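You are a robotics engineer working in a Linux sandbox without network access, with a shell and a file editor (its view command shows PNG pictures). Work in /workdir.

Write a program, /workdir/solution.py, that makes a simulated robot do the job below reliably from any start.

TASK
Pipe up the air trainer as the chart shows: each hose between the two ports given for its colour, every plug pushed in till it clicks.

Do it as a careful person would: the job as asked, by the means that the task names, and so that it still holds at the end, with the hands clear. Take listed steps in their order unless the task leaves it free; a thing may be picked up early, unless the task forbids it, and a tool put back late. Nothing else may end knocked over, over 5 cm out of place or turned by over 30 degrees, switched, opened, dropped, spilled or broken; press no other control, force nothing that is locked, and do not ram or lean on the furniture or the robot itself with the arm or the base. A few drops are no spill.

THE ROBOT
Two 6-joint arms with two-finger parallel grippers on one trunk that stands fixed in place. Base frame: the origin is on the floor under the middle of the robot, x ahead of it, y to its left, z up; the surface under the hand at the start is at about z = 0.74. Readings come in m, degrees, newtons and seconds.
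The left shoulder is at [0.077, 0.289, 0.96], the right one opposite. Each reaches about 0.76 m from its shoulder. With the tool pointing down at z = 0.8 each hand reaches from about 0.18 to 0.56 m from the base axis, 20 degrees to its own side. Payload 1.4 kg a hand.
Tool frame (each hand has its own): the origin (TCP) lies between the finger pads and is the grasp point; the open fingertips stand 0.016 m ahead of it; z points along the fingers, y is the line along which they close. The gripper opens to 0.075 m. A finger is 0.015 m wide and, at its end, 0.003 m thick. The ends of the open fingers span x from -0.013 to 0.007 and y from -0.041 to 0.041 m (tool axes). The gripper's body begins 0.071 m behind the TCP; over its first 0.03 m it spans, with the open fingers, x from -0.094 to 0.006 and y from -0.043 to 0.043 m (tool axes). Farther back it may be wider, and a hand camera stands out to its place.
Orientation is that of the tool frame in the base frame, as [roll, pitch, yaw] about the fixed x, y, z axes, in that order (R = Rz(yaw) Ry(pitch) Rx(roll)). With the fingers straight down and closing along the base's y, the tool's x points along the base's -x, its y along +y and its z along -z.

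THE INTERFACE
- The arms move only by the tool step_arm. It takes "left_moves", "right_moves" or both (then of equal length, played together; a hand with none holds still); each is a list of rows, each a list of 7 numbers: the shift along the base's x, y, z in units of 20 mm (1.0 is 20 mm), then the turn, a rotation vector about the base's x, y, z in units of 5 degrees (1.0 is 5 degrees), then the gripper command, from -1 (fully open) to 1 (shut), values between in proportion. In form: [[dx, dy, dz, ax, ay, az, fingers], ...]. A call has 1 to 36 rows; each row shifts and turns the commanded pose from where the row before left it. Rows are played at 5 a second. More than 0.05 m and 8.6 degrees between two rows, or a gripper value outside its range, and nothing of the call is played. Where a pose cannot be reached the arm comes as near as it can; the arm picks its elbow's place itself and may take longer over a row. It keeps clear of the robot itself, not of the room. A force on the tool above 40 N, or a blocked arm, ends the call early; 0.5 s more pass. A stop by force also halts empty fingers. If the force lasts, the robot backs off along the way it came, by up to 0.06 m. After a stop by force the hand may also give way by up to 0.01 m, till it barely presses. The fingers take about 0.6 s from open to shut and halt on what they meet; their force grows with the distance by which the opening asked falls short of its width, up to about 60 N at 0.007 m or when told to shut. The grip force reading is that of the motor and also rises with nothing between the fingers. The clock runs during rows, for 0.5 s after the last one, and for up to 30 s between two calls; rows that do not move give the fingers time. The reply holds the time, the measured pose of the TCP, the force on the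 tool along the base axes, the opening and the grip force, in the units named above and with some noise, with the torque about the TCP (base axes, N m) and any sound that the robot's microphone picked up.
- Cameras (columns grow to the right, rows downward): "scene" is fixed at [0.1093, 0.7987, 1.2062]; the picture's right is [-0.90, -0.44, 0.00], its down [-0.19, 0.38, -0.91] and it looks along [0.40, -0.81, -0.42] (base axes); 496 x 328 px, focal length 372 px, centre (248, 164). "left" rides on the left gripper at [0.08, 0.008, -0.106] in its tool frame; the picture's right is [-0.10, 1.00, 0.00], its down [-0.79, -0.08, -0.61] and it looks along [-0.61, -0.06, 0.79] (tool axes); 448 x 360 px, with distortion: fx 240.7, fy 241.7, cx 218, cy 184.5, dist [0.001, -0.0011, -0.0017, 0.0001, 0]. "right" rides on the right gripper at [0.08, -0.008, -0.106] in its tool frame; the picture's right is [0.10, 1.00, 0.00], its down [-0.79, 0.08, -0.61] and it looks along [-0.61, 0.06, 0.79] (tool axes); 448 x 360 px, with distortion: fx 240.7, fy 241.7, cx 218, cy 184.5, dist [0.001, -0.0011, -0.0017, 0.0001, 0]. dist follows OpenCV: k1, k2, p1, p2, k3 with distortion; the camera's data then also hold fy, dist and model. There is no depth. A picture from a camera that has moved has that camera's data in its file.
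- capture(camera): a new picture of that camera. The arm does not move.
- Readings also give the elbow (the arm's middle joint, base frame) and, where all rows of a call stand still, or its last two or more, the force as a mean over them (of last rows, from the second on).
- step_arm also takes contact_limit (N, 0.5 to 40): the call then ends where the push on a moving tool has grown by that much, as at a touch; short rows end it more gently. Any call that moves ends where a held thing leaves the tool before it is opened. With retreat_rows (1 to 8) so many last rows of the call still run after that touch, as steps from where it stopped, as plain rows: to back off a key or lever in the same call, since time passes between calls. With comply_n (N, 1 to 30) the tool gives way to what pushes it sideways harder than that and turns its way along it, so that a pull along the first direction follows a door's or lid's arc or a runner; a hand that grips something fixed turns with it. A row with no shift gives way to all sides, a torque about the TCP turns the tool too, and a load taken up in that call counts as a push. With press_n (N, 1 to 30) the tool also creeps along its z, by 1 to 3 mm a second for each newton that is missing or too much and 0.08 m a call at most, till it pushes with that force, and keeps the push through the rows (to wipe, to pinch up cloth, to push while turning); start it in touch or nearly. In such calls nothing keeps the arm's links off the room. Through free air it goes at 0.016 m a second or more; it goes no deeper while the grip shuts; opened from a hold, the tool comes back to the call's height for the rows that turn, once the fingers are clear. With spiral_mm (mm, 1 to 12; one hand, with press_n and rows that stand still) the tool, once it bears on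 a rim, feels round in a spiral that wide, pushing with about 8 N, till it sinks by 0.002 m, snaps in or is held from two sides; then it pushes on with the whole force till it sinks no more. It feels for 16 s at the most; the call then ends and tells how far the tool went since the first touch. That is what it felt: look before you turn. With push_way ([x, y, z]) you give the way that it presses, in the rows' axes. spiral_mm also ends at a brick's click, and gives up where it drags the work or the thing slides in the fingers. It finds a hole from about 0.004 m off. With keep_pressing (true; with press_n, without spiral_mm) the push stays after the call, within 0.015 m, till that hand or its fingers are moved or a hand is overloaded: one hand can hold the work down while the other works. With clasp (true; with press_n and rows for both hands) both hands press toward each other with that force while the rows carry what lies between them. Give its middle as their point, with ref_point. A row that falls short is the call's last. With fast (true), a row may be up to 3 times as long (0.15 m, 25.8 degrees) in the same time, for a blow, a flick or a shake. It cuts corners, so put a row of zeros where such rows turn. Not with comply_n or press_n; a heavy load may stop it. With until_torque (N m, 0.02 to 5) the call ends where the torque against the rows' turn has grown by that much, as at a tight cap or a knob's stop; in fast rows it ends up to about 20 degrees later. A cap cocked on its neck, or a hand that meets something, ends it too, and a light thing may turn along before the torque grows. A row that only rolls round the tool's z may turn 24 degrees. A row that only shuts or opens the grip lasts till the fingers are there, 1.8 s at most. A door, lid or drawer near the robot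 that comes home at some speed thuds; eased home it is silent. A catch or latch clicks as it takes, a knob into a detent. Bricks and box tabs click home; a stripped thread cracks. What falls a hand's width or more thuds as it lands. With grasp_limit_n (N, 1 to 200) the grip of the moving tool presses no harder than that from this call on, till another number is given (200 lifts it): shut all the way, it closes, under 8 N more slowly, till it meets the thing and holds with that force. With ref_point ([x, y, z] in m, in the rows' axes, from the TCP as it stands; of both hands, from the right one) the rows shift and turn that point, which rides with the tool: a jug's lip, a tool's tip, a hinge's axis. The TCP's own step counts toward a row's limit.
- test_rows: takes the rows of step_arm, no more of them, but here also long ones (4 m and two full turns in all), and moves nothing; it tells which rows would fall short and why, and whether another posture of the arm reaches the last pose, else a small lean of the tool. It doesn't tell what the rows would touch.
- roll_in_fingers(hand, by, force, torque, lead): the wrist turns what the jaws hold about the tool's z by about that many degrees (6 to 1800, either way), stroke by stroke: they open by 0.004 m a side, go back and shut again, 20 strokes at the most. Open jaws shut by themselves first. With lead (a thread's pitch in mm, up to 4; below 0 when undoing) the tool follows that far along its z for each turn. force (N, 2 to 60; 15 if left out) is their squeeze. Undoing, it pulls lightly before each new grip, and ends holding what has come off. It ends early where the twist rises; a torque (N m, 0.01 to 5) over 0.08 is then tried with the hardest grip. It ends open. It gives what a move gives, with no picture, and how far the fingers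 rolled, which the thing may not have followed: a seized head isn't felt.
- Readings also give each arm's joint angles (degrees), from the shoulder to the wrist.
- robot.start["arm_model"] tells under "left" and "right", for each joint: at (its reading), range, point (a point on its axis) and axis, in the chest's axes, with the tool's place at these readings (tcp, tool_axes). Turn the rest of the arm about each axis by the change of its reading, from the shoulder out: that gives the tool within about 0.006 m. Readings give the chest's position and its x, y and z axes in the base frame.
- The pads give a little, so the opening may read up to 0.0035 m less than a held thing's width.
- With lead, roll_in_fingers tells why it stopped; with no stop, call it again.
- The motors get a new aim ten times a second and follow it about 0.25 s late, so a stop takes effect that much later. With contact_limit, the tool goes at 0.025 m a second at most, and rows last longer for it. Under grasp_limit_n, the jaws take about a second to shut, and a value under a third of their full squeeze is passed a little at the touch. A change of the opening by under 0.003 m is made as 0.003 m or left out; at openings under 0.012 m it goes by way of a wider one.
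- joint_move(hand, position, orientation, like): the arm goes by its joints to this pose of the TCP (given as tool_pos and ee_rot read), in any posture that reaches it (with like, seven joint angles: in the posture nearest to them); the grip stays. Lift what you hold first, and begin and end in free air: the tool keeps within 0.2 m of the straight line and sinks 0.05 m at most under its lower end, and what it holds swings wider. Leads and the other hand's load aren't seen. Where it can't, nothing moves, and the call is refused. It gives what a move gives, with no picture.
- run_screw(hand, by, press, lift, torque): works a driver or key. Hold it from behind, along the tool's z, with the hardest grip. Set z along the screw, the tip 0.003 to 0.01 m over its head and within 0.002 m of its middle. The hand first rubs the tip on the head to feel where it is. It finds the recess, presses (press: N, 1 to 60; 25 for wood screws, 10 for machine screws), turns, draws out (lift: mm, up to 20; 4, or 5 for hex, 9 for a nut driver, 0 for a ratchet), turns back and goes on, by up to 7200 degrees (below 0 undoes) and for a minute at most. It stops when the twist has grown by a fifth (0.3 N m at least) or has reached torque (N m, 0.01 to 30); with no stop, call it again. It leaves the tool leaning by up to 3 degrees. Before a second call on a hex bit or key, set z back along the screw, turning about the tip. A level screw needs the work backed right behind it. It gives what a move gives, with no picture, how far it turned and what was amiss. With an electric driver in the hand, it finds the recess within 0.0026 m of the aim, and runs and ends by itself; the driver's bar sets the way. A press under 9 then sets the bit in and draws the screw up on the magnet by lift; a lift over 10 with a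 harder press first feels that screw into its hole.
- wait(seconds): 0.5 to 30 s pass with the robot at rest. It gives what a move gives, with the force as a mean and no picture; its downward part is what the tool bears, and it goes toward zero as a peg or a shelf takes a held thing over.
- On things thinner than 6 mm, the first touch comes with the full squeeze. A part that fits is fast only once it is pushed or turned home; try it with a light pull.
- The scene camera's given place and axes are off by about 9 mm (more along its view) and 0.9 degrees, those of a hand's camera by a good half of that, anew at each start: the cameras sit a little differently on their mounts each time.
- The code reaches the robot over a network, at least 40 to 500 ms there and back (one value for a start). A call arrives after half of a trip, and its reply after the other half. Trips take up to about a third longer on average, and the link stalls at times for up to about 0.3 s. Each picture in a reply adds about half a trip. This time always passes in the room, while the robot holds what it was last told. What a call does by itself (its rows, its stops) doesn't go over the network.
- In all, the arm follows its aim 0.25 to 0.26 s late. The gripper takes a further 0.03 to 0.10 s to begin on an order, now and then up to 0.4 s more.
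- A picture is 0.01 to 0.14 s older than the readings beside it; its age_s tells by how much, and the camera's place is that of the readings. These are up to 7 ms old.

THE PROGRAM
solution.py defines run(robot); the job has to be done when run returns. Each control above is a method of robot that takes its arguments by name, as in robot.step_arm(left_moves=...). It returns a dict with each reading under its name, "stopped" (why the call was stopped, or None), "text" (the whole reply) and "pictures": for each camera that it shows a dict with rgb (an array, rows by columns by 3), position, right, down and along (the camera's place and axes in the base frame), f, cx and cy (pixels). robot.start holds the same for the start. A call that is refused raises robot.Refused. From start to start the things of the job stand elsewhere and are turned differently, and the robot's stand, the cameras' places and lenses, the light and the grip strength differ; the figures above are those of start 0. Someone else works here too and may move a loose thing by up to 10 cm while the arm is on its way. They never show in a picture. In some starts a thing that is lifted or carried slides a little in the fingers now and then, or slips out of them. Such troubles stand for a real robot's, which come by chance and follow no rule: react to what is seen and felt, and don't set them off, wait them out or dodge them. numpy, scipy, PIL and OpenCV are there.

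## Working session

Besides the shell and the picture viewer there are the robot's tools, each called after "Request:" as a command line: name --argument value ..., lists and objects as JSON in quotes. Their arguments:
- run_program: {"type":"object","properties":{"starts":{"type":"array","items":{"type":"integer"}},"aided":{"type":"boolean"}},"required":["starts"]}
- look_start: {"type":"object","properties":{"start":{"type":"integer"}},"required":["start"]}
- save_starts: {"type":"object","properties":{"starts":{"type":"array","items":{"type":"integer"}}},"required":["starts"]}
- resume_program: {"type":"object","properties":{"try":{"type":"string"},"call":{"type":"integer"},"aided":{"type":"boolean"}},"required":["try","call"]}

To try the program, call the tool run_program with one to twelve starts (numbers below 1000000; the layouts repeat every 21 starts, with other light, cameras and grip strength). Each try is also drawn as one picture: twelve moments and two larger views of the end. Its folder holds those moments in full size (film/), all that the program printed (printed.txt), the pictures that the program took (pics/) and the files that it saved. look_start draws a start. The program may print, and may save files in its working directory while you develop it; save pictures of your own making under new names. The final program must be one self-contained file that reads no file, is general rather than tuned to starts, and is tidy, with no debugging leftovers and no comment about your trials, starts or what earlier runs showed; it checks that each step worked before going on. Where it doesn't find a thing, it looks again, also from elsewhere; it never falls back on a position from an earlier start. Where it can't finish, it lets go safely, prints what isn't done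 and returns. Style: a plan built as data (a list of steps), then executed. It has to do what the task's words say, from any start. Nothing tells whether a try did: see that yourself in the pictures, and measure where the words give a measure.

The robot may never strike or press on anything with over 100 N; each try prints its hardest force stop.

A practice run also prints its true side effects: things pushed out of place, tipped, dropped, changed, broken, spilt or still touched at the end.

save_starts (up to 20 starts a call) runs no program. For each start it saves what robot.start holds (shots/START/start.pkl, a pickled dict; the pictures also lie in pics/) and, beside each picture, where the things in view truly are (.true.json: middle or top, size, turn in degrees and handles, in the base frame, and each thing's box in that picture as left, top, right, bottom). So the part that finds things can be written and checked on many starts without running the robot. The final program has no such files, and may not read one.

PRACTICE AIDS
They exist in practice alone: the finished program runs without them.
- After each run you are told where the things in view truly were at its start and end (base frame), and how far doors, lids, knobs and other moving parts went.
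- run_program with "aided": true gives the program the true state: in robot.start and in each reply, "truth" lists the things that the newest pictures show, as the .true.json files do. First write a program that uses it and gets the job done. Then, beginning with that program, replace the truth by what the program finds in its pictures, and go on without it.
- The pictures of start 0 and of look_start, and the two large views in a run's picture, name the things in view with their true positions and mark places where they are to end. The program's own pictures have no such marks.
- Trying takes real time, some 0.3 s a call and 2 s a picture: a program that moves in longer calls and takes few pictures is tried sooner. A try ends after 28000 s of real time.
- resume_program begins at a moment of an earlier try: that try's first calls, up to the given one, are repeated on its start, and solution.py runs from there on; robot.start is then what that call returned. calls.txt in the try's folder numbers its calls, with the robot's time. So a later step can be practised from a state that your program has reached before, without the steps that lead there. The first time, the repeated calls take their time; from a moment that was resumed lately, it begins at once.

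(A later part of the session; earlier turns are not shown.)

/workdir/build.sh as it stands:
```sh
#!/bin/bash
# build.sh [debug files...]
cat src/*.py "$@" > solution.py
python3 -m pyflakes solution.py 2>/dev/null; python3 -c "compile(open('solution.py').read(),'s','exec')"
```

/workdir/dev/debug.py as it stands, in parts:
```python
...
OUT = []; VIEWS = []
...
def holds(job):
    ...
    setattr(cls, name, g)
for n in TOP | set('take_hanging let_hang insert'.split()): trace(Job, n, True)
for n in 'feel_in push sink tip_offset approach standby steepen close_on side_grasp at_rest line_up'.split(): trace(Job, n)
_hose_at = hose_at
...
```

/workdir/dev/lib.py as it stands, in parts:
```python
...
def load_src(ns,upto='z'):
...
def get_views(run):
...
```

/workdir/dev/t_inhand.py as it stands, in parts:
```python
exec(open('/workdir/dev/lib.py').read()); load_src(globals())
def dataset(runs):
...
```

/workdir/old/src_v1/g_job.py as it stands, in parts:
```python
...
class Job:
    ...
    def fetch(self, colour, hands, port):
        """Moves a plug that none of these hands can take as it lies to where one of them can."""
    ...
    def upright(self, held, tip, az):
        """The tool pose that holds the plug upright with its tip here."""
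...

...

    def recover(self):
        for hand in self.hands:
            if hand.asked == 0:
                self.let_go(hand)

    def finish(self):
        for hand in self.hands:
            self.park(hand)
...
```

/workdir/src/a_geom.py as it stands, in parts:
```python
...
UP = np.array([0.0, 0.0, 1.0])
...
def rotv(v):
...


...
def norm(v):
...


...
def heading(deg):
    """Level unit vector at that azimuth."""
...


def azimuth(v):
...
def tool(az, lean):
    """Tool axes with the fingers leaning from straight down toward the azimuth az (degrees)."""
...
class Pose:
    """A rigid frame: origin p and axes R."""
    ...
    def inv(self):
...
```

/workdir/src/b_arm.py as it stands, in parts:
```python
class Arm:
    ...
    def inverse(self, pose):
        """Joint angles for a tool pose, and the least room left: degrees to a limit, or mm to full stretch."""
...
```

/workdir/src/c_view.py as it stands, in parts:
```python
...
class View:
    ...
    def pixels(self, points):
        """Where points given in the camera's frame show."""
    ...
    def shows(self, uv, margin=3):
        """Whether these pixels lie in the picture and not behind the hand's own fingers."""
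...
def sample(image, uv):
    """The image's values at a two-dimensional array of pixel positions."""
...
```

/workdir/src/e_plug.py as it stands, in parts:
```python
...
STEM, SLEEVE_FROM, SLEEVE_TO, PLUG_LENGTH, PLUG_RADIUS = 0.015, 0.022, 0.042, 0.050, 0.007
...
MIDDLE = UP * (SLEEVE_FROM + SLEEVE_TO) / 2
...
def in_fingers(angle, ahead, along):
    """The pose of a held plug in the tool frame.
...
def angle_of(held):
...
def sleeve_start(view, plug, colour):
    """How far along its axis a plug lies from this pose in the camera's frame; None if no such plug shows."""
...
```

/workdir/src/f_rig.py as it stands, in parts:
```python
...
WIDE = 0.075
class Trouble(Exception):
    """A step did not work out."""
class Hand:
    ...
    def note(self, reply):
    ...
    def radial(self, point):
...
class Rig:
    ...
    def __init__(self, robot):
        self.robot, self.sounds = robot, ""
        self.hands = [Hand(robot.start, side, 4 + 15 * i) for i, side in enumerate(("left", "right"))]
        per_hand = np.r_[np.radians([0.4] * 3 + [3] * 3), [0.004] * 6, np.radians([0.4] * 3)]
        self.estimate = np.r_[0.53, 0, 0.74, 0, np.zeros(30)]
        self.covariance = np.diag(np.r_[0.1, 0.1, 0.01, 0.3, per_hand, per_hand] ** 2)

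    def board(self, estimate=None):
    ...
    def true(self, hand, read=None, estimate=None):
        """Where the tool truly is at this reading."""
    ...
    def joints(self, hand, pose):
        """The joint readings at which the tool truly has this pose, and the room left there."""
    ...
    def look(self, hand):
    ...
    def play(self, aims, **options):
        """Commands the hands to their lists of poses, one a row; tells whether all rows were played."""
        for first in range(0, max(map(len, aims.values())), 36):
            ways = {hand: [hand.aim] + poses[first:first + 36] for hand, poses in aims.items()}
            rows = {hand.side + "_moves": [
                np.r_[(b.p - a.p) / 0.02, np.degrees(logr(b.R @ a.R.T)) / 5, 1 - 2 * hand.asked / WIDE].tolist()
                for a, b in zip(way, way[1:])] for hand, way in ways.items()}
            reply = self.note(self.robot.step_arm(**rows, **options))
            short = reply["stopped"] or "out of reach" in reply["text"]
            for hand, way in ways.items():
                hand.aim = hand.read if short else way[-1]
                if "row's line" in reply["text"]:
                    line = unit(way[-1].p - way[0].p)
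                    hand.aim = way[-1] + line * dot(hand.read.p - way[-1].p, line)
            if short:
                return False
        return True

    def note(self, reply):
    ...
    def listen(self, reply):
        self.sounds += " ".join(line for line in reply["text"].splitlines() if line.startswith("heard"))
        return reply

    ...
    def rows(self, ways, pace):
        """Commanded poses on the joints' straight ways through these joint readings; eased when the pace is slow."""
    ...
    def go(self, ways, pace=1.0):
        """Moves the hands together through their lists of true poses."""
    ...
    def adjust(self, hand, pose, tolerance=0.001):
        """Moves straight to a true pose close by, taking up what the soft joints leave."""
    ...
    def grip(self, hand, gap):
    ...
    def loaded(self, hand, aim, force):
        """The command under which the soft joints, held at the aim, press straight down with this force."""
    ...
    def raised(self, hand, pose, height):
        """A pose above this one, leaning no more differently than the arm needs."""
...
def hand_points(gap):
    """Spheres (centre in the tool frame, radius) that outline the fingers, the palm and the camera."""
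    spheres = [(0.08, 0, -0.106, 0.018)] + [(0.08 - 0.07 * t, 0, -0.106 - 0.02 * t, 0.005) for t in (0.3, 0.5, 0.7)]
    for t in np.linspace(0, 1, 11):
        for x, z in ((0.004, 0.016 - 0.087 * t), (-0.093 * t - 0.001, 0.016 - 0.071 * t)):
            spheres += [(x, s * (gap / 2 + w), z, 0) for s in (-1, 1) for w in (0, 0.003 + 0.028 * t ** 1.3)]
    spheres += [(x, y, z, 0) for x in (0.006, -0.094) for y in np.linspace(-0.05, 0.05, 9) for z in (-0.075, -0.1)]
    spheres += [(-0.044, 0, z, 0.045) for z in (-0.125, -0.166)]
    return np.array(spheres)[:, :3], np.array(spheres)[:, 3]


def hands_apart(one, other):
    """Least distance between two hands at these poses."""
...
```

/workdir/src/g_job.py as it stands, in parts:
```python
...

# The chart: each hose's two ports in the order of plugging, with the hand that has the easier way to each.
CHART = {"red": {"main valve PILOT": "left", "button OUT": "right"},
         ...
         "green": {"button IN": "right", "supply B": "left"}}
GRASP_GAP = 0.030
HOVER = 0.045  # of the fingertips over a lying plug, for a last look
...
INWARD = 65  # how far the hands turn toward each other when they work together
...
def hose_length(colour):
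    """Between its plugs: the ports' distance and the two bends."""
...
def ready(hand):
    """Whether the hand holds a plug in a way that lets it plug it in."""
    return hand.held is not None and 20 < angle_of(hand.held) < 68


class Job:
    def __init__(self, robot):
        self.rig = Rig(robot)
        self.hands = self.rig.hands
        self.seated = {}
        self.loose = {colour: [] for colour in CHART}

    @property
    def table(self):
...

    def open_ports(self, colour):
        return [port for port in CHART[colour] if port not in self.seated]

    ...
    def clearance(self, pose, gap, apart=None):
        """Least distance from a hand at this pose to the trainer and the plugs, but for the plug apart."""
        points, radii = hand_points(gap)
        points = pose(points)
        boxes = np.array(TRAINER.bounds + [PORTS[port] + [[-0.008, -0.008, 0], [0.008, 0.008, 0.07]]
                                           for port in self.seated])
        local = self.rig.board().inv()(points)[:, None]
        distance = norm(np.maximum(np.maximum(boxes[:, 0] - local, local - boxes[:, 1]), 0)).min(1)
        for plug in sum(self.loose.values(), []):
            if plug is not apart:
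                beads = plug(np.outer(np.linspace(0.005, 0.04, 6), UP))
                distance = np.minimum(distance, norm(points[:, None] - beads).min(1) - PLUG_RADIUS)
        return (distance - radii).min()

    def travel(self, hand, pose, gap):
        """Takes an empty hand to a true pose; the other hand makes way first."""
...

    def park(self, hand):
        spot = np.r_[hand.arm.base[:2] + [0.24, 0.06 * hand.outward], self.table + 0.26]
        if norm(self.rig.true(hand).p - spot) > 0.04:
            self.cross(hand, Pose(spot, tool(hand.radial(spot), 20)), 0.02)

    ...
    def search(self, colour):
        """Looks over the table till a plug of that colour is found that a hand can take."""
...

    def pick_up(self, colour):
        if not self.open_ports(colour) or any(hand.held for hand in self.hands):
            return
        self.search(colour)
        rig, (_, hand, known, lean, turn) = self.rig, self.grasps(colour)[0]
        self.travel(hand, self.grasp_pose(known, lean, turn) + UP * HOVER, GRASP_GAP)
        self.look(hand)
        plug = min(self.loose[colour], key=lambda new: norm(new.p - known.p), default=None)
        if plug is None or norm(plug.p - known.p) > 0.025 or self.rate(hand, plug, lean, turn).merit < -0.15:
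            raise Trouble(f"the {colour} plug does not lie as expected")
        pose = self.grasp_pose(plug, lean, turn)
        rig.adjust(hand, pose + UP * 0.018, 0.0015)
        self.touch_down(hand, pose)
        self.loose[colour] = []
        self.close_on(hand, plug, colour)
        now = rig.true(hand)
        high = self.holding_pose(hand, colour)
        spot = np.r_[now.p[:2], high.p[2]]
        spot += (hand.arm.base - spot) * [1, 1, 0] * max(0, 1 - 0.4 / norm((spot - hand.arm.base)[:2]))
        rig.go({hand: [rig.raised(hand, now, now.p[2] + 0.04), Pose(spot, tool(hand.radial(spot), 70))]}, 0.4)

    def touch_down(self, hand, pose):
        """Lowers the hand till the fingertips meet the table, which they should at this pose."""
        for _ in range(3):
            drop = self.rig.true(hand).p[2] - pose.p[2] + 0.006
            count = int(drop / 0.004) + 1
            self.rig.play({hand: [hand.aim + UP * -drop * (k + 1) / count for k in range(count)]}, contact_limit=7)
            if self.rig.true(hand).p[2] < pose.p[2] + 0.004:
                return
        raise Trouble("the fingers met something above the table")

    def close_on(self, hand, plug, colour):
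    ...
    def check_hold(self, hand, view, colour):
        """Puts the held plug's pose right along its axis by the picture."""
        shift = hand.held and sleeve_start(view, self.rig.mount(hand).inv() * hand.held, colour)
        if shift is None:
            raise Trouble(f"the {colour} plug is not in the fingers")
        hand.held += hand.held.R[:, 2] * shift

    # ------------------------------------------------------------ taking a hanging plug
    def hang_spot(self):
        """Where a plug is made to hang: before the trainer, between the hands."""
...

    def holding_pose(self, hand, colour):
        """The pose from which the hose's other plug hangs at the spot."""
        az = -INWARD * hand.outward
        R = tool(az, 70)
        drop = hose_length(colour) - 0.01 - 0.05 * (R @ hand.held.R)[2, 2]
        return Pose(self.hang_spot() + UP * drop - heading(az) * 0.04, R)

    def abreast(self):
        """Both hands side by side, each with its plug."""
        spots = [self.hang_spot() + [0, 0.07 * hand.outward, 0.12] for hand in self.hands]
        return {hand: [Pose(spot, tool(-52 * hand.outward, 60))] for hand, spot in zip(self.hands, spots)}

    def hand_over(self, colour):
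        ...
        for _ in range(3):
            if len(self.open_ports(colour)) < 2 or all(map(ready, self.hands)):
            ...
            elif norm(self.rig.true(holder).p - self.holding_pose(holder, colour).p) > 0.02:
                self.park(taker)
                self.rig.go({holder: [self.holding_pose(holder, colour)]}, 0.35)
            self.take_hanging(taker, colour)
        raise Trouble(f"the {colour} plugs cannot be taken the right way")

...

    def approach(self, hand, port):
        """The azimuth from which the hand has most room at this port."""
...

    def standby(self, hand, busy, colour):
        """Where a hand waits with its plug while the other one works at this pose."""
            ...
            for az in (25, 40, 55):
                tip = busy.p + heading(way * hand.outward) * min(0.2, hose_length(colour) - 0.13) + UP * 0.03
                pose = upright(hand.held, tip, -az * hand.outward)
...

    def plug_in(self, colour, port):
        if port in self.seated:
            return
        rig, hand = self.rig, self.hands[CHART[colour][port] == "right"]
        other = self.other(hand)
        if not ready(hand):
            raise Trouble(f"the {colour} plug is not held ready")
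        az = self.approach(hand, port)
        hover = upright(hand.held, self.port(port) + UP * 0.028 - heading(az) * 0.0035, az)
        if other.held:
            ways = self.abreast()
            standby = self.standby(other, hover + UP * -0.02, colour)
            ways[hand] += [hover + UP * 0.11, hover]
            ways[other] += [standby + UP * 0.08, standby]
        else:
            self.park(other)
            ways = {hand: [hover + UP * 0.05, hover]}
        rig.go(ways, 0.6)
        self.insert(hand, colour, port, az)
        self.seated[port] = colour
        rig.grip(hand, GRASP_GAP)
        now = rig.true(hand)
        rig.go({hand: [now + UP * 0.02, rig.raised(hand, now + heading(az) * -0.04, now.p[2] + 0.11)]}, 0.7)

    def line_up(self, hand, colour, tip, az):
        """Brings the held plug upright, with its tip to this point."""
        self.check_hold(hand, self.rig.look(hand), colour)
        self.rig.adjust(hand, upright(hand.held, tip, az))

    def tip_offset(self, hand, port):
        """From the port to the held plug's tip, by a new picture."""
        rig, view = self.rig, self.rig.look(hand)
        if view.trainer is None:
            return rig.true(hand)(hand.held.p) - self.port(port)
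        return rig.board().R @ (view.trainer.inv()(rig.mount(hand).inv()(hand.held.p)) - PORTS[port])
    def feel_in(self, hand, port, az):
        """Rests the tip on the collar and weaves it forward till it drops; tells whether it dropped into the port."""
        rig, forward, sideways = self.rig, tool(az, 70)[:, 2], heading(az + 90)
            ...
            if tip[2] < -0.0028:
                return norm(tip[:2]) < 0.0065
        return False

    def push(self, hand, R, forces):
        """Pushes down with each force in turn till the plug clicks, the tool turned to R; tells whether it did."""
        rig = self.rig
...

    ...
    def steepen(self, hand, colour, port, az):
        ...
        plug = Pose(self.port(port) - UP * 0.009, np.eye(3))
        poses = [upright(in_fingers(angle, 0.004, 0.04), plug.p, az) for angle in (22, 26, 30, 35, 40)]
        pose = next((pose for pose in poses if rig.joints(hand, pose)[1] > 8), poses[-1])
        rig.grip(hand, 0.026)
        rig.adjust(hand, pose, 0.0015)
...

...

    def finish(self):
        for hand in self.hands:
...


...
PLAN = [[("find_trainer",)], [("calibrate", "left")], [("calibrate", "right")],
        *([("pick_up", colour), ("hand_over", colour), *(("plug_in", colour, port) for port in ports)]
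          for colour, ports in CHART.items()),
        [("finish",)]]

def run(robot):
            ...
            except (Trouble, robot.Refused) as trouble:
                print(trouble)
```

View /workdir/tmp/m1.png

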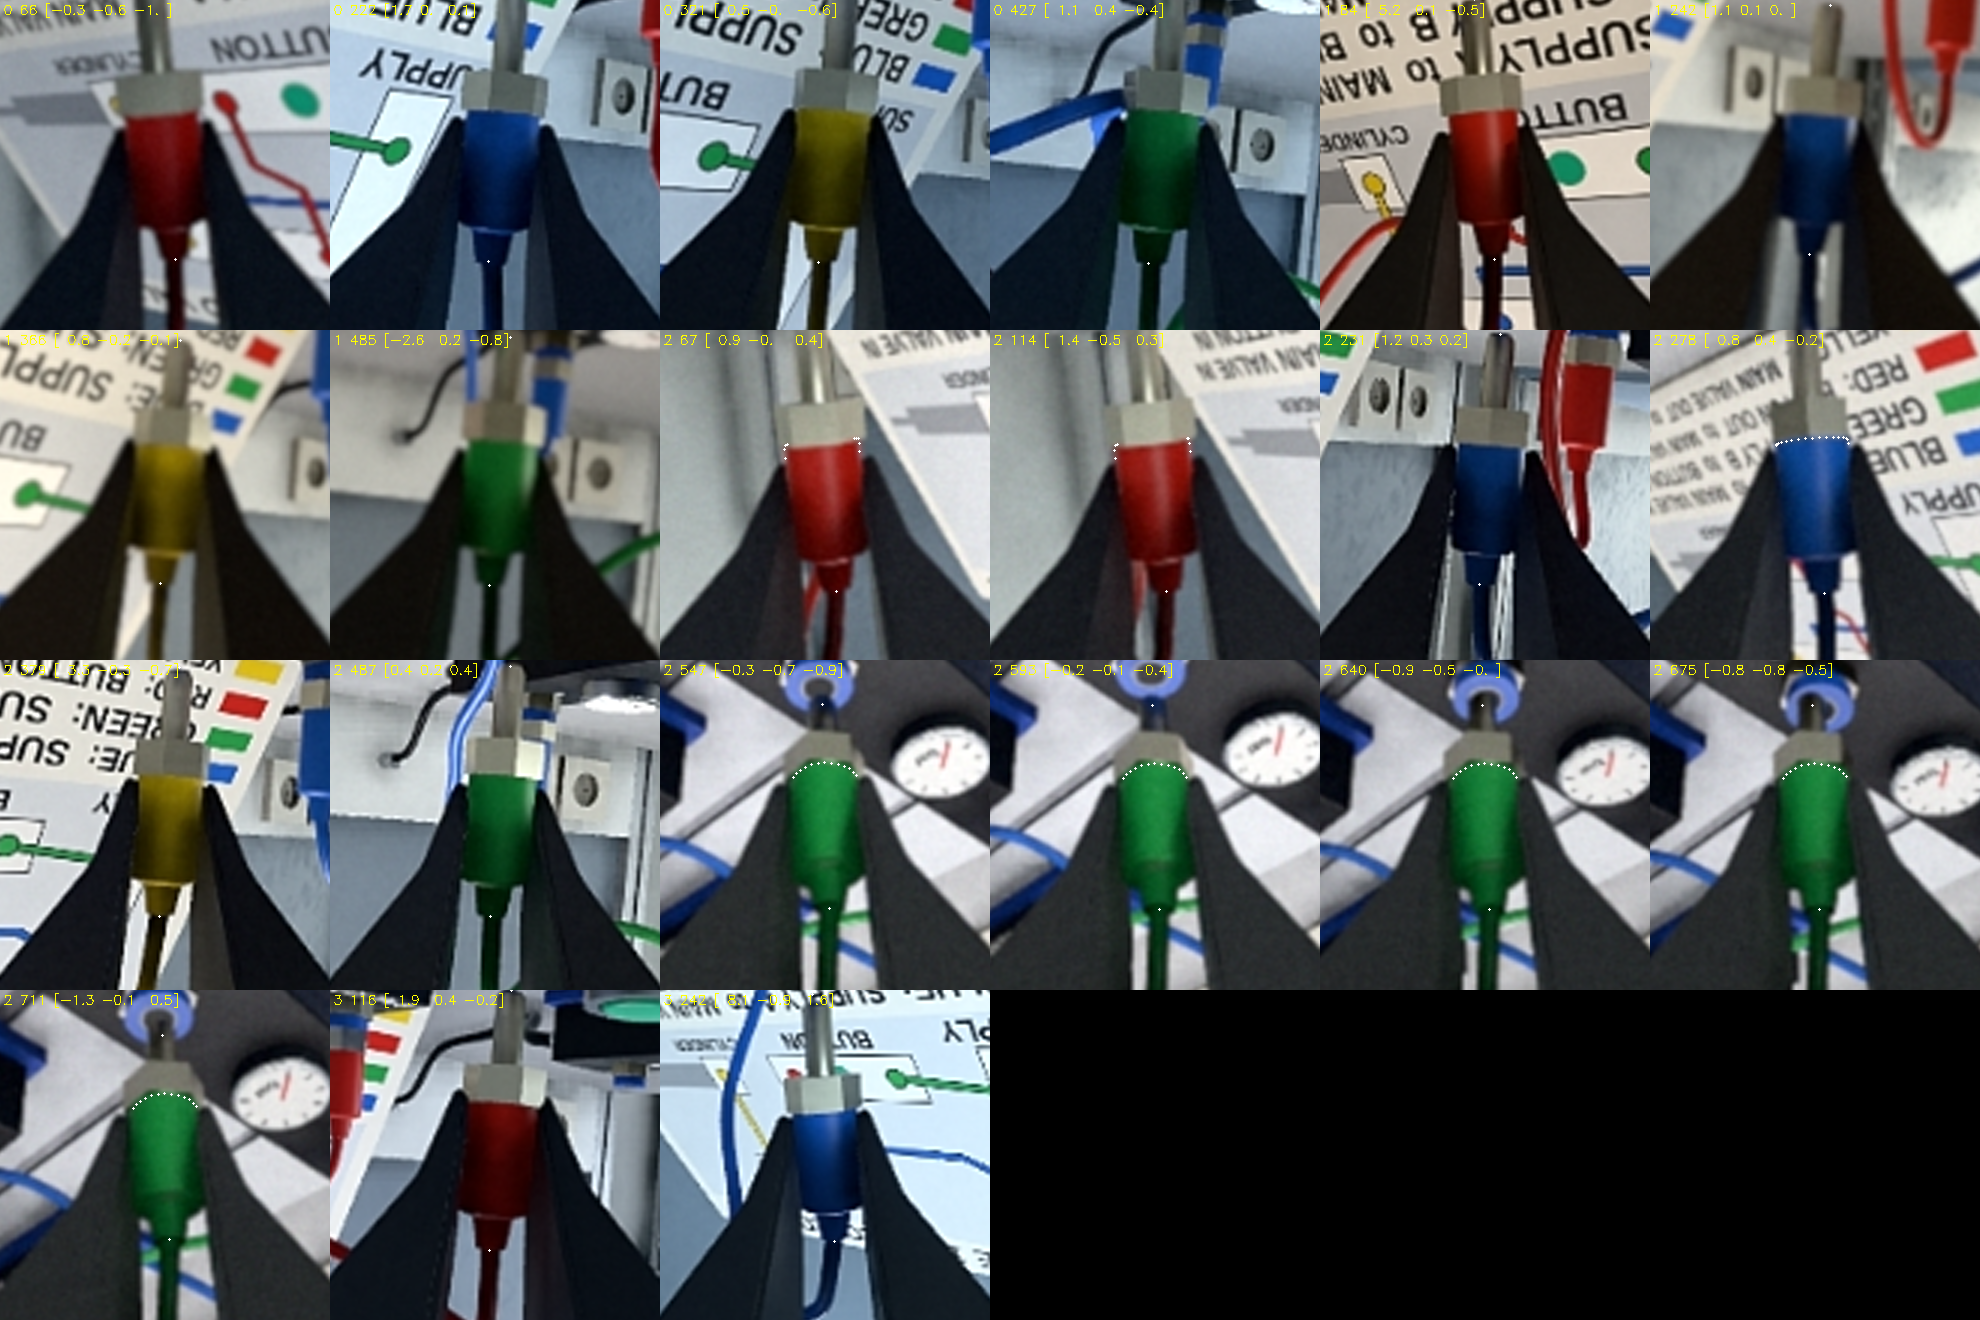

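```bash
cd /workdir && cat runs/*/trace.txt runs/*/printed.txt 2>/dev/null | grep -o "heard: [a-z, ]*" | sort | uniq -c; grep -l "heard: pop" runs/*/trace.txt runs/*/printed.txt | head; cat > dev/t_edge.py <<'E'
exec(open('/workdir/dev/lib.py').read()); load_src(globals())
ims=[]
for s in range(4):
    V=get_views('runs/019_start%d'%s)
    g=np.stack(np.meshgrid(np.arange(0.7,0.1,-0.002),np.arange(0.7,-0.7,-0.002),[0.74],indexing='ij'),-1)[:,:,0]
    acc=np.zeros(g.shape[:2]+(3,)); n=np.zeros(g.shape[:2])
    for i,v in V.items():
        if i>24: break
        loc=v.camera.inv()(g); uv=v.pixels(loc); ok=v.shows(uv)&(loc[...,2]>0.03)
        acc+=sample(v.rgb,uv)*ok[...,None]; n+=ok
    im=np.uint8(np.clip(acc/np.maximum(n,1)[...,None],0,255))[...,::-1].copy()
    for x in (0.2,0.3,0.4): cv2.line(im,(0,int((0.7-x)/.002)),(40,int((0.7-x)/.002)),(0,0,255)); cv2.putText(im,str(x),(42,int((0.7-x)/.002)+4),0,.4,(0,0,255))
    ims.append(im)
cv2.imwrite('tmp/m1.png',np.vstack([np.hstack(ims[:2]),np.hstack(ims[2:])]))
E
python3 dev/t_edge.py
```

```text
      2 heard: pop
     37 heard: snap
      1 heard: thud, thud, thud, thud
runs/011_start0/printed.txt
```

View /workdir/tmp/m1.png

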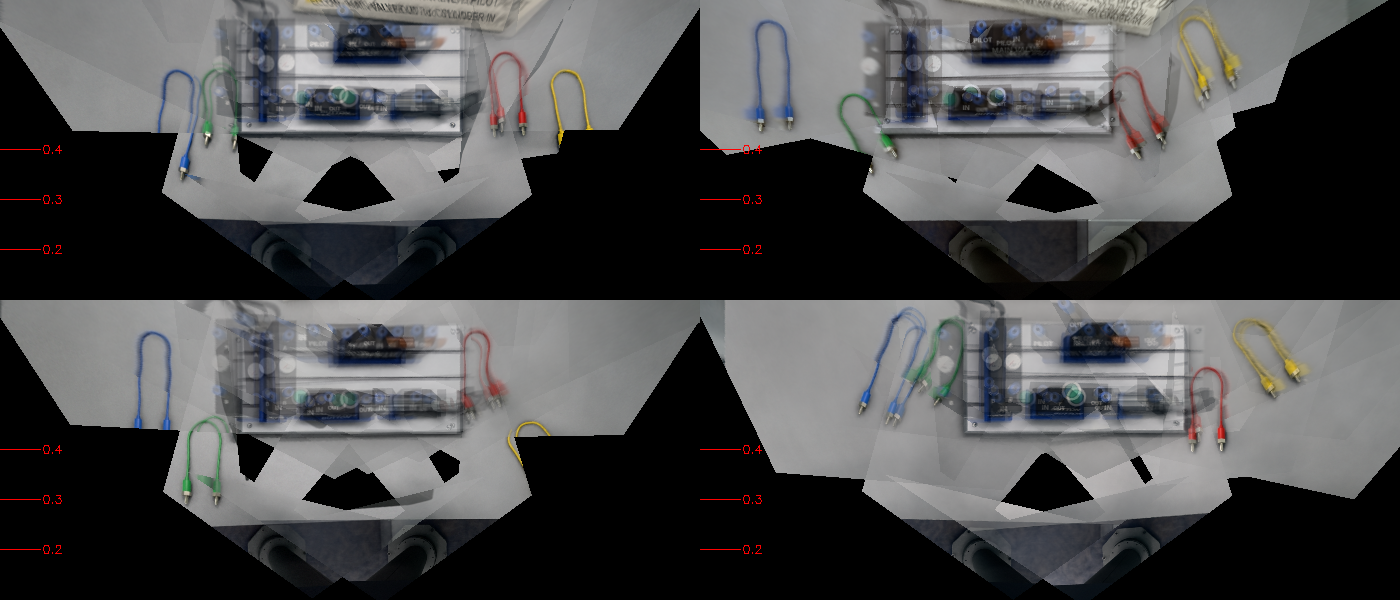

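```bash
cd /workdir && cp -r src old/src_v3 && python3 - <<'E'
import re
s=open('src/g_job.py').read()
def rep(a,b,cnt=1):
    global s
    assert s.count(a)>=1,a
    s=s.replace(a,b) if cnt==0 else s.replace(a,b,cnt)
def between(a,b,new):
    global s
    i=s.index(a); j=s.index(b,i) if b else len(s)
    s=s[:i]+new+s[j:]
between('# The chart:','GRASP_GAP','''# The chart: each hose's two ports. The right hand plugs the first, then the left hand the second.
CHART = {"red": ("main valve PILOT", "button OUT"), "blue": ("main valve IN", "supply A"),
         "yellow": ("main valve OUT", "cylinder IN"), "green": ("button IN", "supply B")}
''')
rep('+ 0.17\n','+ 0.15\n')
rep('20 < angle_of(hand.held) < 68','45 < angle_of(hand.held) < 68')
rep('''        self.seated = {}
''','''        self.plugged = {}  # the ports that have a plug in them, and whether it has clicked
''')
rep('self.seated','self.plugged',0)
rep('''    def open_ports(self''','''    def hand_for(self, colour, port):
        return self.hands[port == CHART[colour][0]]

    def open_ports(self''')
between('    def pick_up(','        self.search(colour)','''    def fetch(self, colour):
        """Gets hold of the hose: from the table, or out of its first port if the other plug was lost."""
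        if not self.open_ports(colour) or any(hand.held for hand in self.hands):
            return
        plugged = [port for port in CHART[colour] if port in self.plugged]
        if plugged:
            self.unplug(colour, plugged[0])
        else:
            self.pick_up(colour)

    def pick_up(self, colour):
''')
between('        high = self.holding_pose(hand, colour)','    def touch_down','''        spot = np.r_[now.p[:2], self.hang_spot()[2]]
        spot += (hand.arm.base - spot) * [1, 1, 0] * max(0, 1 - 0.4 / norm((spot - hand.arm.base)[:2]))
        high = self.holding_pose(hand, colour, spot, hand.radial(spot))
        rig.go({hand: [rig.raised(hand, now, now.p[2] + 0.04), high]}, 0.4)

''')
between('        if shift is None:\n            raise Trouble(f"the {colour} plug is not in','        hand.held +=','''        if shift is None:
            self.rig.grip(hand, WIDE)
            raise Trouble(f"the {colour} plug is not in the fingers")
''')
between('    def holding_pose','    def abreast','''    def holding_pose(self, hand, colour, spot=None, az=None):
        """The pose from which the hose's other plug hangs at the spot.

        The hand is rolled so that the hose leaves it sideways: a tighter bend would leave a kink.
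        """
        R = tool(-INWARD * hand.outward if az is None else az, 85) @ rotv(UP * np.radians(100 * hand.outward))
        end = ((self.hang_spot() if spot is None else spot) + UP * (hose_length(colour) + 0.006)
               - heading(azimuth(R @ hand.held.R[:, 2])) * 0.028)
        return Pose(end - R @ hand.held(UP * PLUG_LENGTH), R)

''')
rep('''                self.park(taker)
                self.rig.go({holder''','''                self.park(taker)
                self.rise([holder])
                self.rig.go({holder''')
rep('''    def park(self, hand):''','''    def rise(self, hands):
        """Takes hands that are down among the plugs straight up."""
        now = {hand: self.rig.true(hand) for hand in hands}
        ways = {hand: [self.rig.raised(hand, pose, self.table + 0.17)] for hand, pose in now.items()
                if pose.p[2] < self.table + 0.16 and self.rig.board().inv()(pose.p)[0] > -0.1}
        if ways:
            self.rig.go(ways, 0.6)

    def park(self, hand):''')
between('    def approach(','    def standby','''    def approach(self, hand, held, port):
        """The azimuth from which the hand, with a plug held this way, has most room at this port."""
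        options = []
        for az in np.arange(-80.0, 81, 4):
            pose = upright(held, self.port(port) - UP * 0.01, az)
            room = min(self.rig.joints(hand, pose + UP * z)[1] for z in (0, 0.1))
            free = min(self.clearance(pose + UP * z, GRASP_GAP, port) for z in (0, 0.03)) if room > 8 else 0
            if free > 0.002:
                options.append((min(free, 0.014) / 0.014 - abs(az + 40 * hand.outward) / 150, az))
        if not options:
            raise Trouble(f"the {hand.side} hand has no room at {port}")
        return max(options)[1]

''')
rep('for port in self.plugged])\n        local','for port in self.plugged if port != apart])\n        local')
rep('but for the plug apart.','but for one plug or port apart.')
rep('hose_length(colour) - 0.13','hose_length(colour) - 0.11')
between('    def plug_in(','    def line_up','''    def plug_in(self, colour, port):
        """Stands the held plug in its port and lets go of it."""
        if port in self.plugged:
            return
        rig, hand = self.rig, self.hand_for(colour, port)
        other = self.other(hand)
        if not ready(hand):
            raise Trouble(f"the {colour} plug is not held ready")
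        az = self.approach(hand, hand.held, port)
        hover = upright(hand.held, self.port(port) + UP * 0.028 - heading(az) * 0.004, az)
        self.rise(self.hands)
        if other.held:
            ways = self.abreast()
            standby = self.standby(other, hover + UP * -0.02, colour)
            ways[hand] += [hover + UP * 0.11, hover]
            ways[other] += [standby + UP * 0.08, standby]
        else:
            self.park(other)
            ways = {hand: [hover + UP * 0.05, hover]}
        rig.go(ways, 0.6)
        for short in (0.0045, 0.01, -0.001, 0.007):
            for height in (0.008, 0.003):
                self.line_up(hand, colour, self.port(port) + UP * height - heading(az) * short, az)
            rig.sounds.discard("snap")
            if self.feel_in(hand, port, az) and self.sink(hand, port, az):
                self.plugged[port] = "snap" in rig.sounds
                rig.grip(hand, REGRASP_GAP)
                return
            self.pull_out(hand, port)
            tip = rig.true(hand)(hand.held.p)
            rig.go({hand: [upright(hand.held, np.r_[tip[:2], self.port(port)[2] + 0.02], az)]}, 0.4)
        raise Trouble(f"the {colour} plug did not go into {port}")

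''')
rep('HOVER = ','REGRASP_GAP = 0.026\nHOVER = ')
rep('''tells whether it dropped into the port."""''','''tells whether it did."""''')
rep('return norm(tip[:2]) < 0.0065','return norm(tip[:2]) < 0.011')
between('    def push(','    def finish','''    def push(self, hand, R, force):
        """Pushes the held plug down (below zero: pulls it) with the tool turned to R, then eases off."""
        rig = self.rig
        aim = rig.loaded(hand, Pose(hand.read(hand.held.p) - R @ hand.held.p - UP * 0.002 * np.sign(force), R), force)
        aims = rig.rows({hand: [hand.arm.inverse(aim)[0]]}, 0.3)[hand]
        rig.play({hand: aims + [aim + R[:, 1] * w for w in (0.004, -0.004, 0)]})
        rig.play(rig.rows({hand: [hand.arm.inverse(Pose(hand.read.p, R))[0]]}, 0.6))

    def sink(self, hand, port, az):
        """Pushes the plug, tilted this way and that, till it is deep enough to stand; tells whether the port has it."""
        rig, level = self.rig, hand.aim.R
        for tilt, force in ((0, 10), (4, 10), (-4, 10), (8, 12), (-8, 12), (0, 16)):
            self.push(hand, tilted(level, az, tilt), force)
            if "snap" in rig.sounds:
                return True
            if self.tip_offset(hand, port)[2] < -0.008:
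                break
        aim, tips = hand.aim, []
        for shift in (0.01, -0.01):
            rig.play({hand: [aim + heading(az + 90) * shift] * 2})
            tips.append(self.tip_offset(hand, port))
        rig.play({hand: [aim]})
        return norm(tips[0] - tips[1]) < 0.0045 and tips[1][2] < -0.005

    def pull_out(self, hand, port):
        level = hand.aim.R
        for force in (3, 6, 9, 12, 15, 18, 21, 24, 27, 30, 33):
            if self.tip_offset(hand, port)[2] > -0.002:
                return
            self.push(hand, level, -force)
        raise Trouble(f"the plug does not come out of {port}")

    # ------------------------------------------------------------ plugs that stand in their ports

    def straddle(self, hand, colour, port):
        """Sets steep, open fingers astride the plug in a port, for they can push harder; gives the plug's pose."""
        rig, plug = self.rig, Pose(self.port(port) - UP * 0.01, np.eye(3))
        near = norm(rig.true(hand).p - plug(MIDDLE)) < 0.025
        az = azimuth(rig.true(hand).R[:, 2]) if near else self.approach(hand, in_fingers(35, 0.004, 0.04), port)
        poses = [upright(in_fingers(angle, 0.004, 0.04), plug.p, az) for angle in (22, 26, 30, 35, 40)]
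        pose = next((pose for pose in poses if rig.joints(hand, pose)[1] > 8), poses[-1])
        if not near:
            self.travel(hand, pose + (UP * 0.05 - heading(az) * 0.03), REGRASP_GAP)
            rig.look(hand)
            rig.adjust(hand, pose + (UP * 0.01 - heading(az) * 0.025), 0.002)
        rig.adjust(hand, pose, 0.002)
        view = rig.look(hand)
        plug = Pose(self.port(port) - UP * 0.01, np.eye(3))
        shift = sleeve_start(view, view.camera.inv() * plug, colour)
        if shift is None:
            del self.plugged[port]
            self.withdraw(hand)
            raise Trouble(f"the {colour} plug is not in {port}")
        plug += UP * shift
        rig.adjust(hand, Pose(pose.p + (plug.p - upright_tip(pose)), pose.R), 0.0015)
        return plug

    def withdraw(self, hand):
        """Takes the open hand off a standing plug."""
        now = self.rig.true(hand)
        back = now + heading(azimuth(now.R[:, 2])) * -0.04
        self.rig.go({hand: [now + UP * 0.02, self.rig.raised(hand, back, now.p[2] + 0.11)]}, 0.7)

    def press_home(self, colour, port):
        """Pushes the standing plug till it clicks; it jams unless it is pushed straight, so small tilts are tried."""
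        rig, hand = self.rig, self.hand_for(colour, port)
        for force in (20, 26, 32):
            if self.plugged[port]:
                break
            self.close_on(hand, self.straddle(hand, colour, port), colour)
            level, az = hand.aim.R, azimuth(hand.aim.R[:, 2])
            rig.sounds.discard("snap")
            for way, tilt, less in ((0, 0, 6), (0, 0, 0), (0, 3, 0), (90, 3, 0), (-90, 3, 0), (180, 3, 0)):
                self.push(hand, tilted(level, az + way, tilt), force - less)
                if "snap" in rig.sounds:
                    self.plugged[port] = True
                    break
            rig.grip(hand, REGRASP_GAP)
        if norm(rig.true(hand).p - self.port(port)) < 0.05:
            self.withdraw(hand)
        if not self.plugged[port]:
            raise Trouble(f"the {colour} plug did not click in {port}")

    def unplug(self, colour, port):
        hand = self.hand_for(colour, port)
        self.close_on(hand, self.straddle(hand, colour, port), colour)
        self.pull_out(hand, port)
        del self.plugged[port]
        self.rig.sounds.discard("pop")

''')
rep('''        shift = sleeve_start(view, view.camera.inv() * plug, colour)
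''','''        shift = sleeve_start(view, view.camera.inv() * plug, colour)
''')
rep('''        poses = [upright(in_fingers(angle, 0.004, 0.04), plug.p, az) for angle in (22, 26, 30, 35, 40)]
        pose = next((pose for pose in poses if rig.joints(hand, pose)[1] > 8), poses[-1])
''','''        holds = [in_fingers(angle, 0.004, 0.039) for angle in (22, 26, 30, 35, 40)]
        held = next((held for held in holds if rig.joints(hand, upright(held, plug.p, az))[1] > 8), holds[-1])
        pose = upright(held, plug.p, az)
''')
rep('Pose(pose.p + (plug.p - upright_tip(pose)), pose.R)','upright(held, plug.p, az)')
rep('''class Job:''','''def tilted(R, az, angle):
    """The axes R with their upper side tipped toward the azimuth."""
    return rotv(heading(az + 90) * np.radians(angle)) @ R


class Job:''')
rep('''    def finish(self):''','''    def recover(self):
        """Opens fingers that have lost their plug, so that they do not pinch the hose."""
        for hand in self.hands:
            if hand.held is None and hand.asked == 0:
                self.rig.grip(hand, GRASP_GAP)

    def finish(self):''')
between('        *([("pick_up"','        [("finish",)]]','''        *([("fetch", colour), ("hand_over", colour),
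           *((step, colour, port) for port in ports for step in ("plug_in", "press_home"))]
          for colour, ports in CHART.items()),
''')
rep('''                print(trouble)''','''                print(trouble)
                job.recover()
''')
open('src/g_job.py','w').write(s)

s=open('src/f_rig.py').read()
rep('self.robot, self.sounds = robot, ""','self.robot, self.sounds = robot, set()')
between('        self.sounds += ','        return reply','''        for line in reply["text"].splitlines():
            if line.startswith("heard"):
                self.sounds.update(sound for sound in ("snap", "pop") if sound in line)
''')
rep('''            reply = self.note(self.robot.step_arm(**rows, **options))
''','''            holding = [hand for hand in aims if hand.held]
            reply = self.note(self.robot.step_arm(**rows, **options))
''')
rep('''            if short:
                return False''','''            if not all(hand.held for hand in holding):
                raise Trouble("a plug has slipped out of the fingers")
            if short:
                return False''')
rep('(0.08, 0, -0.106, 0.018)','(0.08, 0, -0.106, 0.026)')
open('src/f_rig.py','w').write(s)
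s=open('dev/debug.py').read()
rep("'take_hanging let_hang insert'","'take_hanging let_hang pick_up unplug'")
rep("standby steepen close_on","standby straddle pull_out close_on")
open('dev/debug.py','w').write(s)
E
./build.sh dev/debug.py; cat > dev/t_plan.py <<'E'
exec(open('/workdir/dev/lib.py').read()); load_src(globals())
import types
s=pickle.load(open('shots/0/start.pkl','rb'))
job=Job(types.SimpleNamespace(start=s)); rig=job.rig
for y0 in (-0.05,0.1):
    job.rig.estimate[1]=y0; job.plugged={}
    print('y0',y0)
    for colour,ports in CHART.items():
        for k,port in enumerate(ports):
            h=job.hand_for(colour,port); o=job.other(h); txt='%-17s'%port
            for a in (54,62,66):
                h.held=o.held=in_fingers(a,.008,.036)
                az=job.approach(h,h.held,port); pose=upright(h.held,job.port(port)-UP*.01,az)
                txt+=' |a%d az %d free %.0f room %.0f steep %s'%(a,az,1e3*job.clearance(pose,.03),rig.joints(h,pose)[1],[round(rig.joints(h,upright(in_fingers(a,.004,.04),job.port(port)-UP*.01,az))[1]) for a in (22,30,40)])
                if k==0:
                    sb=job.standby(o,pose+UP*.018,colour); txt+=' apart %.0f clear %.0f'%(1e3*hands_apart(sb,pose),1e3*job.clearance(sb+UP*-.03,.02))
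            print('  ',txt)
            job.plugged[port]=True
    print([job.approach(job.hand_for(c,p),in_fingers(35,.004,.04),p) for c in CHART for p in CHART[c]])
for colour in ('green','blue'):
  for h in job.hands:
    o=job.other(h)
    for a in (22,54,80,110):
        h.held=in_fingers(a,.008,.032); hp=job.holding_pose(h,colour); spot=job.hang_spot(); q,room=rig.joints(h,hp)
        R=tool(-20*o.outward,57); R2=tool(-80*o.outward,57)
        sp=np.r_[h.arm.base[:2]+[.4,0],spot[2]]; hi=job.holding_pose(h,colour,sp,0)
        print(colour,h.side,a,hp.p.round(3),np.degrees(q).round(),round(room),(hp.R@h.held.R[:,2]).round(2),'apart',[round(1e3*hands_apart(Pose(spot-R@[.018,0,0],R),hp)) for R in (R,R2)],'lift',np.degrees(rig.joints(h,hi)[0]).round(),round(rig.joints(h,hi)[1]))
E
python3 dev/t_plan.py
```

```text
y0 -0.05
   main valve PILOT  |a54 az 28 free 14 room 74 steep [-8, 26, 67] apart 77 clear 68 |a62 az 68 free 11 room 45 steep [-21, 4, 35] apart 110 clear 54 |a66 az 68 free 8 room 42 steep [-21, 4, 35] apart 117 clear 57
   button OUT        |a54 az -40 free 14 room 67 steep [31, 58, 76] |a62 az -40 free 16 room 53 steep [31, 58, 76] |a66 az -40 free 17 room 45 steep [31, 58, 76]
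   main valve IN     |a54 az 60 free 14 room 52 steep [3, 30, 61] apart 139 clear 70 |a62 az 68 free 15 room 40 steep [-2, 21, 49] apart 161 clear 56 |a66 az 68 free 14 room 37 steep [-2, 21, 49] apart 169 clear 56
   supply A          |a54 az -40 free 14 room 67 steep [28, 55, 73] |a62 az -40 free 16 room 59 steep [28, 55, 73] |a66 az -40 free 17 room 51 steep [28, 55, 73]
   main valve OUT    |a54 az 60 free 14 room 48 steep [18, 42, 59] apart 84 clear 54 |a62 az 64 free 15 room 39 steep [15, 38, 56] apart 89 clear 54 |a66 az 68 free 14 room 32 steep [12, 33, 52] apart 92 clear 54
   cylinder IN       |a54 az -36 free 14 room 71 steep [-24, 9, 50] |a62 az -36 free 16 room 63 steep [-24, 9, 50] |a66 az -36 free 17 room 55 steep [-24, 9, 50]
   button IN         |a54 az 40 free 14 room 64 steep [43, 61, 79] apart 72 clear 85 |a62 az 40 free 16 room 52 steep [43, 61, 79] apart 73 clear 78 |a66 az 40 free 17 room 44 steep [43, 61, 79] apart 75 clear 77
   supply B          |a54 az -40 free 14 room 46 steep [56, 69, 62] |a62 az -40 free 16 room 40 steep [56, 69, 62] |a66 az -40 free 17 room 37 steep [56, 69, 62]Traceback (most recent call last):
  File "/workdir/dev/t_plan.py", line 19, in <module>
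    print([job.approach(job.hand_for(c,p),in_fingers(35,.004,.04),p) for c in CHART for p in CHART[c]])
           ~~~~~~~~~~~~^^^^^^^^^^^^^^^^^^^^^^^^^^^^^^^^^^^^^^^^^^^^^
  File "src/g_job.py", line 384, in approach
    raise Trouble(f"the {hand.side} hand has no room at {port}")
Trouble: the left hand has no room at cylinder IN
```

```bash
cd /workdir && sed -i 's/for z in (0, 0.1))$/for z in (0, 0.05))/; s/self.approach(hand, in_fingers(35, 0.004, 0.04), port)/self.approach(hand, in_fingers(40, 0.004, 0.04), port)/' src/g_job.py && sed -i 's/in_fingers(35,.004,.04),p)/in_fingers(40,.004,.04),p)/' dev/t_plan.py && python3 dev/t_plan.py | tail -n +10
```

```text
[np.float64(-8.0), np.float64(-40.0), np.float64(4.0), np.float64(-40.0), np.float64(48.0), np.float64(-32.0), np.float64(40.0), np.float64(-40.0)]
y0 0.1
   main valve PILOT  |a54 az 28 free 14 room 39 steep [-90, -57, -17] apart 77 clear 68 |a62 az 68 free 11 room 42 steep [-96, -66, -30] apart 110 clear 54 |a66 az 68 free 8 room 52 steep [-96, -66, -30] apart 117 clear 57
   button OUT        |a54 az -40 free 14 room 46 steep [56, 70, 62] |a62 az -40 free 16 room 39 steep [56, 70, 62] |a66 az -40 free 17 room 36 steep [56, 70, 62]
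   main valve IN     |a54 az 60 free 14 room 58 steep [-62, -31, 6] apart 139 clear 70 |a62 az 68 free 15 room 53 steep [-65, -37, -2] apart 161 clear 56 |a66 az 68 free 14 room 51 steep [-65, -37, -2] apart 169 clear 56
   supply A          |a54 az -40 free 14 room 52 steep [41, 54, 62] |a62 az -40 free 16 room 47 steep [41, 54, 62] |a66 az -40 free 17 room 45 steep [41, 54, 62]
   main valve OUT    |a54 az 60 free 14 room 60 steep [-34, -5, 31] apart 84 clear 54 |a62 az 64 free 15 room 52 steep [-36, -8, 27] apart 89 clear 54 |a66 az 68 free 14 room 46 steep [-38, -12, 21] apart 92 clear 54
   cylinder IN       |a54 az -36 free 14 room 55 steep [51, 66, 72] |a62 az -36 free 16 room 48 steep [51, 66, 72] |a66 az -36 free 17 room 39 steep [51, 66, 72]
   button IN         |a54 az 40 free 14 room 63 steep [-61, -27, 14] apart 72 clear 85 |a62 az 40 free 16 room 65 steep [-61, -27, 14] apart 73 clear 78 |a66 az 40 free 17 room 61 steep [-61, -27, 14] apart 75 clear 77
   supply B          |a54 az -40 free 14 room 45 steep [56, 66, 58] |a62 az -40 free 16 room 40 steep [56, 66, 58] |a66 az -40 free 17 room 37 steep [56, 66, 58]Traceback (most recent call last):
  File "/workdir/dev/t_plan.py", line 19, in <module>
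    print([job.approach(job.hand_for(c,p),in_fingers(40,.004,.04),p) for c in CHART for p in CHART[c]])
           ~~~~~~~~~~~~^^^^^^^^^^^^^^^^^^^^^^^^^^^^^^^^^^^^^^^^^^^^^
  File "src/g_job.py", line 384, in approach
    raise Trouble(f"the {hand.side} hand has no room at {port}")
Trouble: the right hand has no room at main valve PILOT
```

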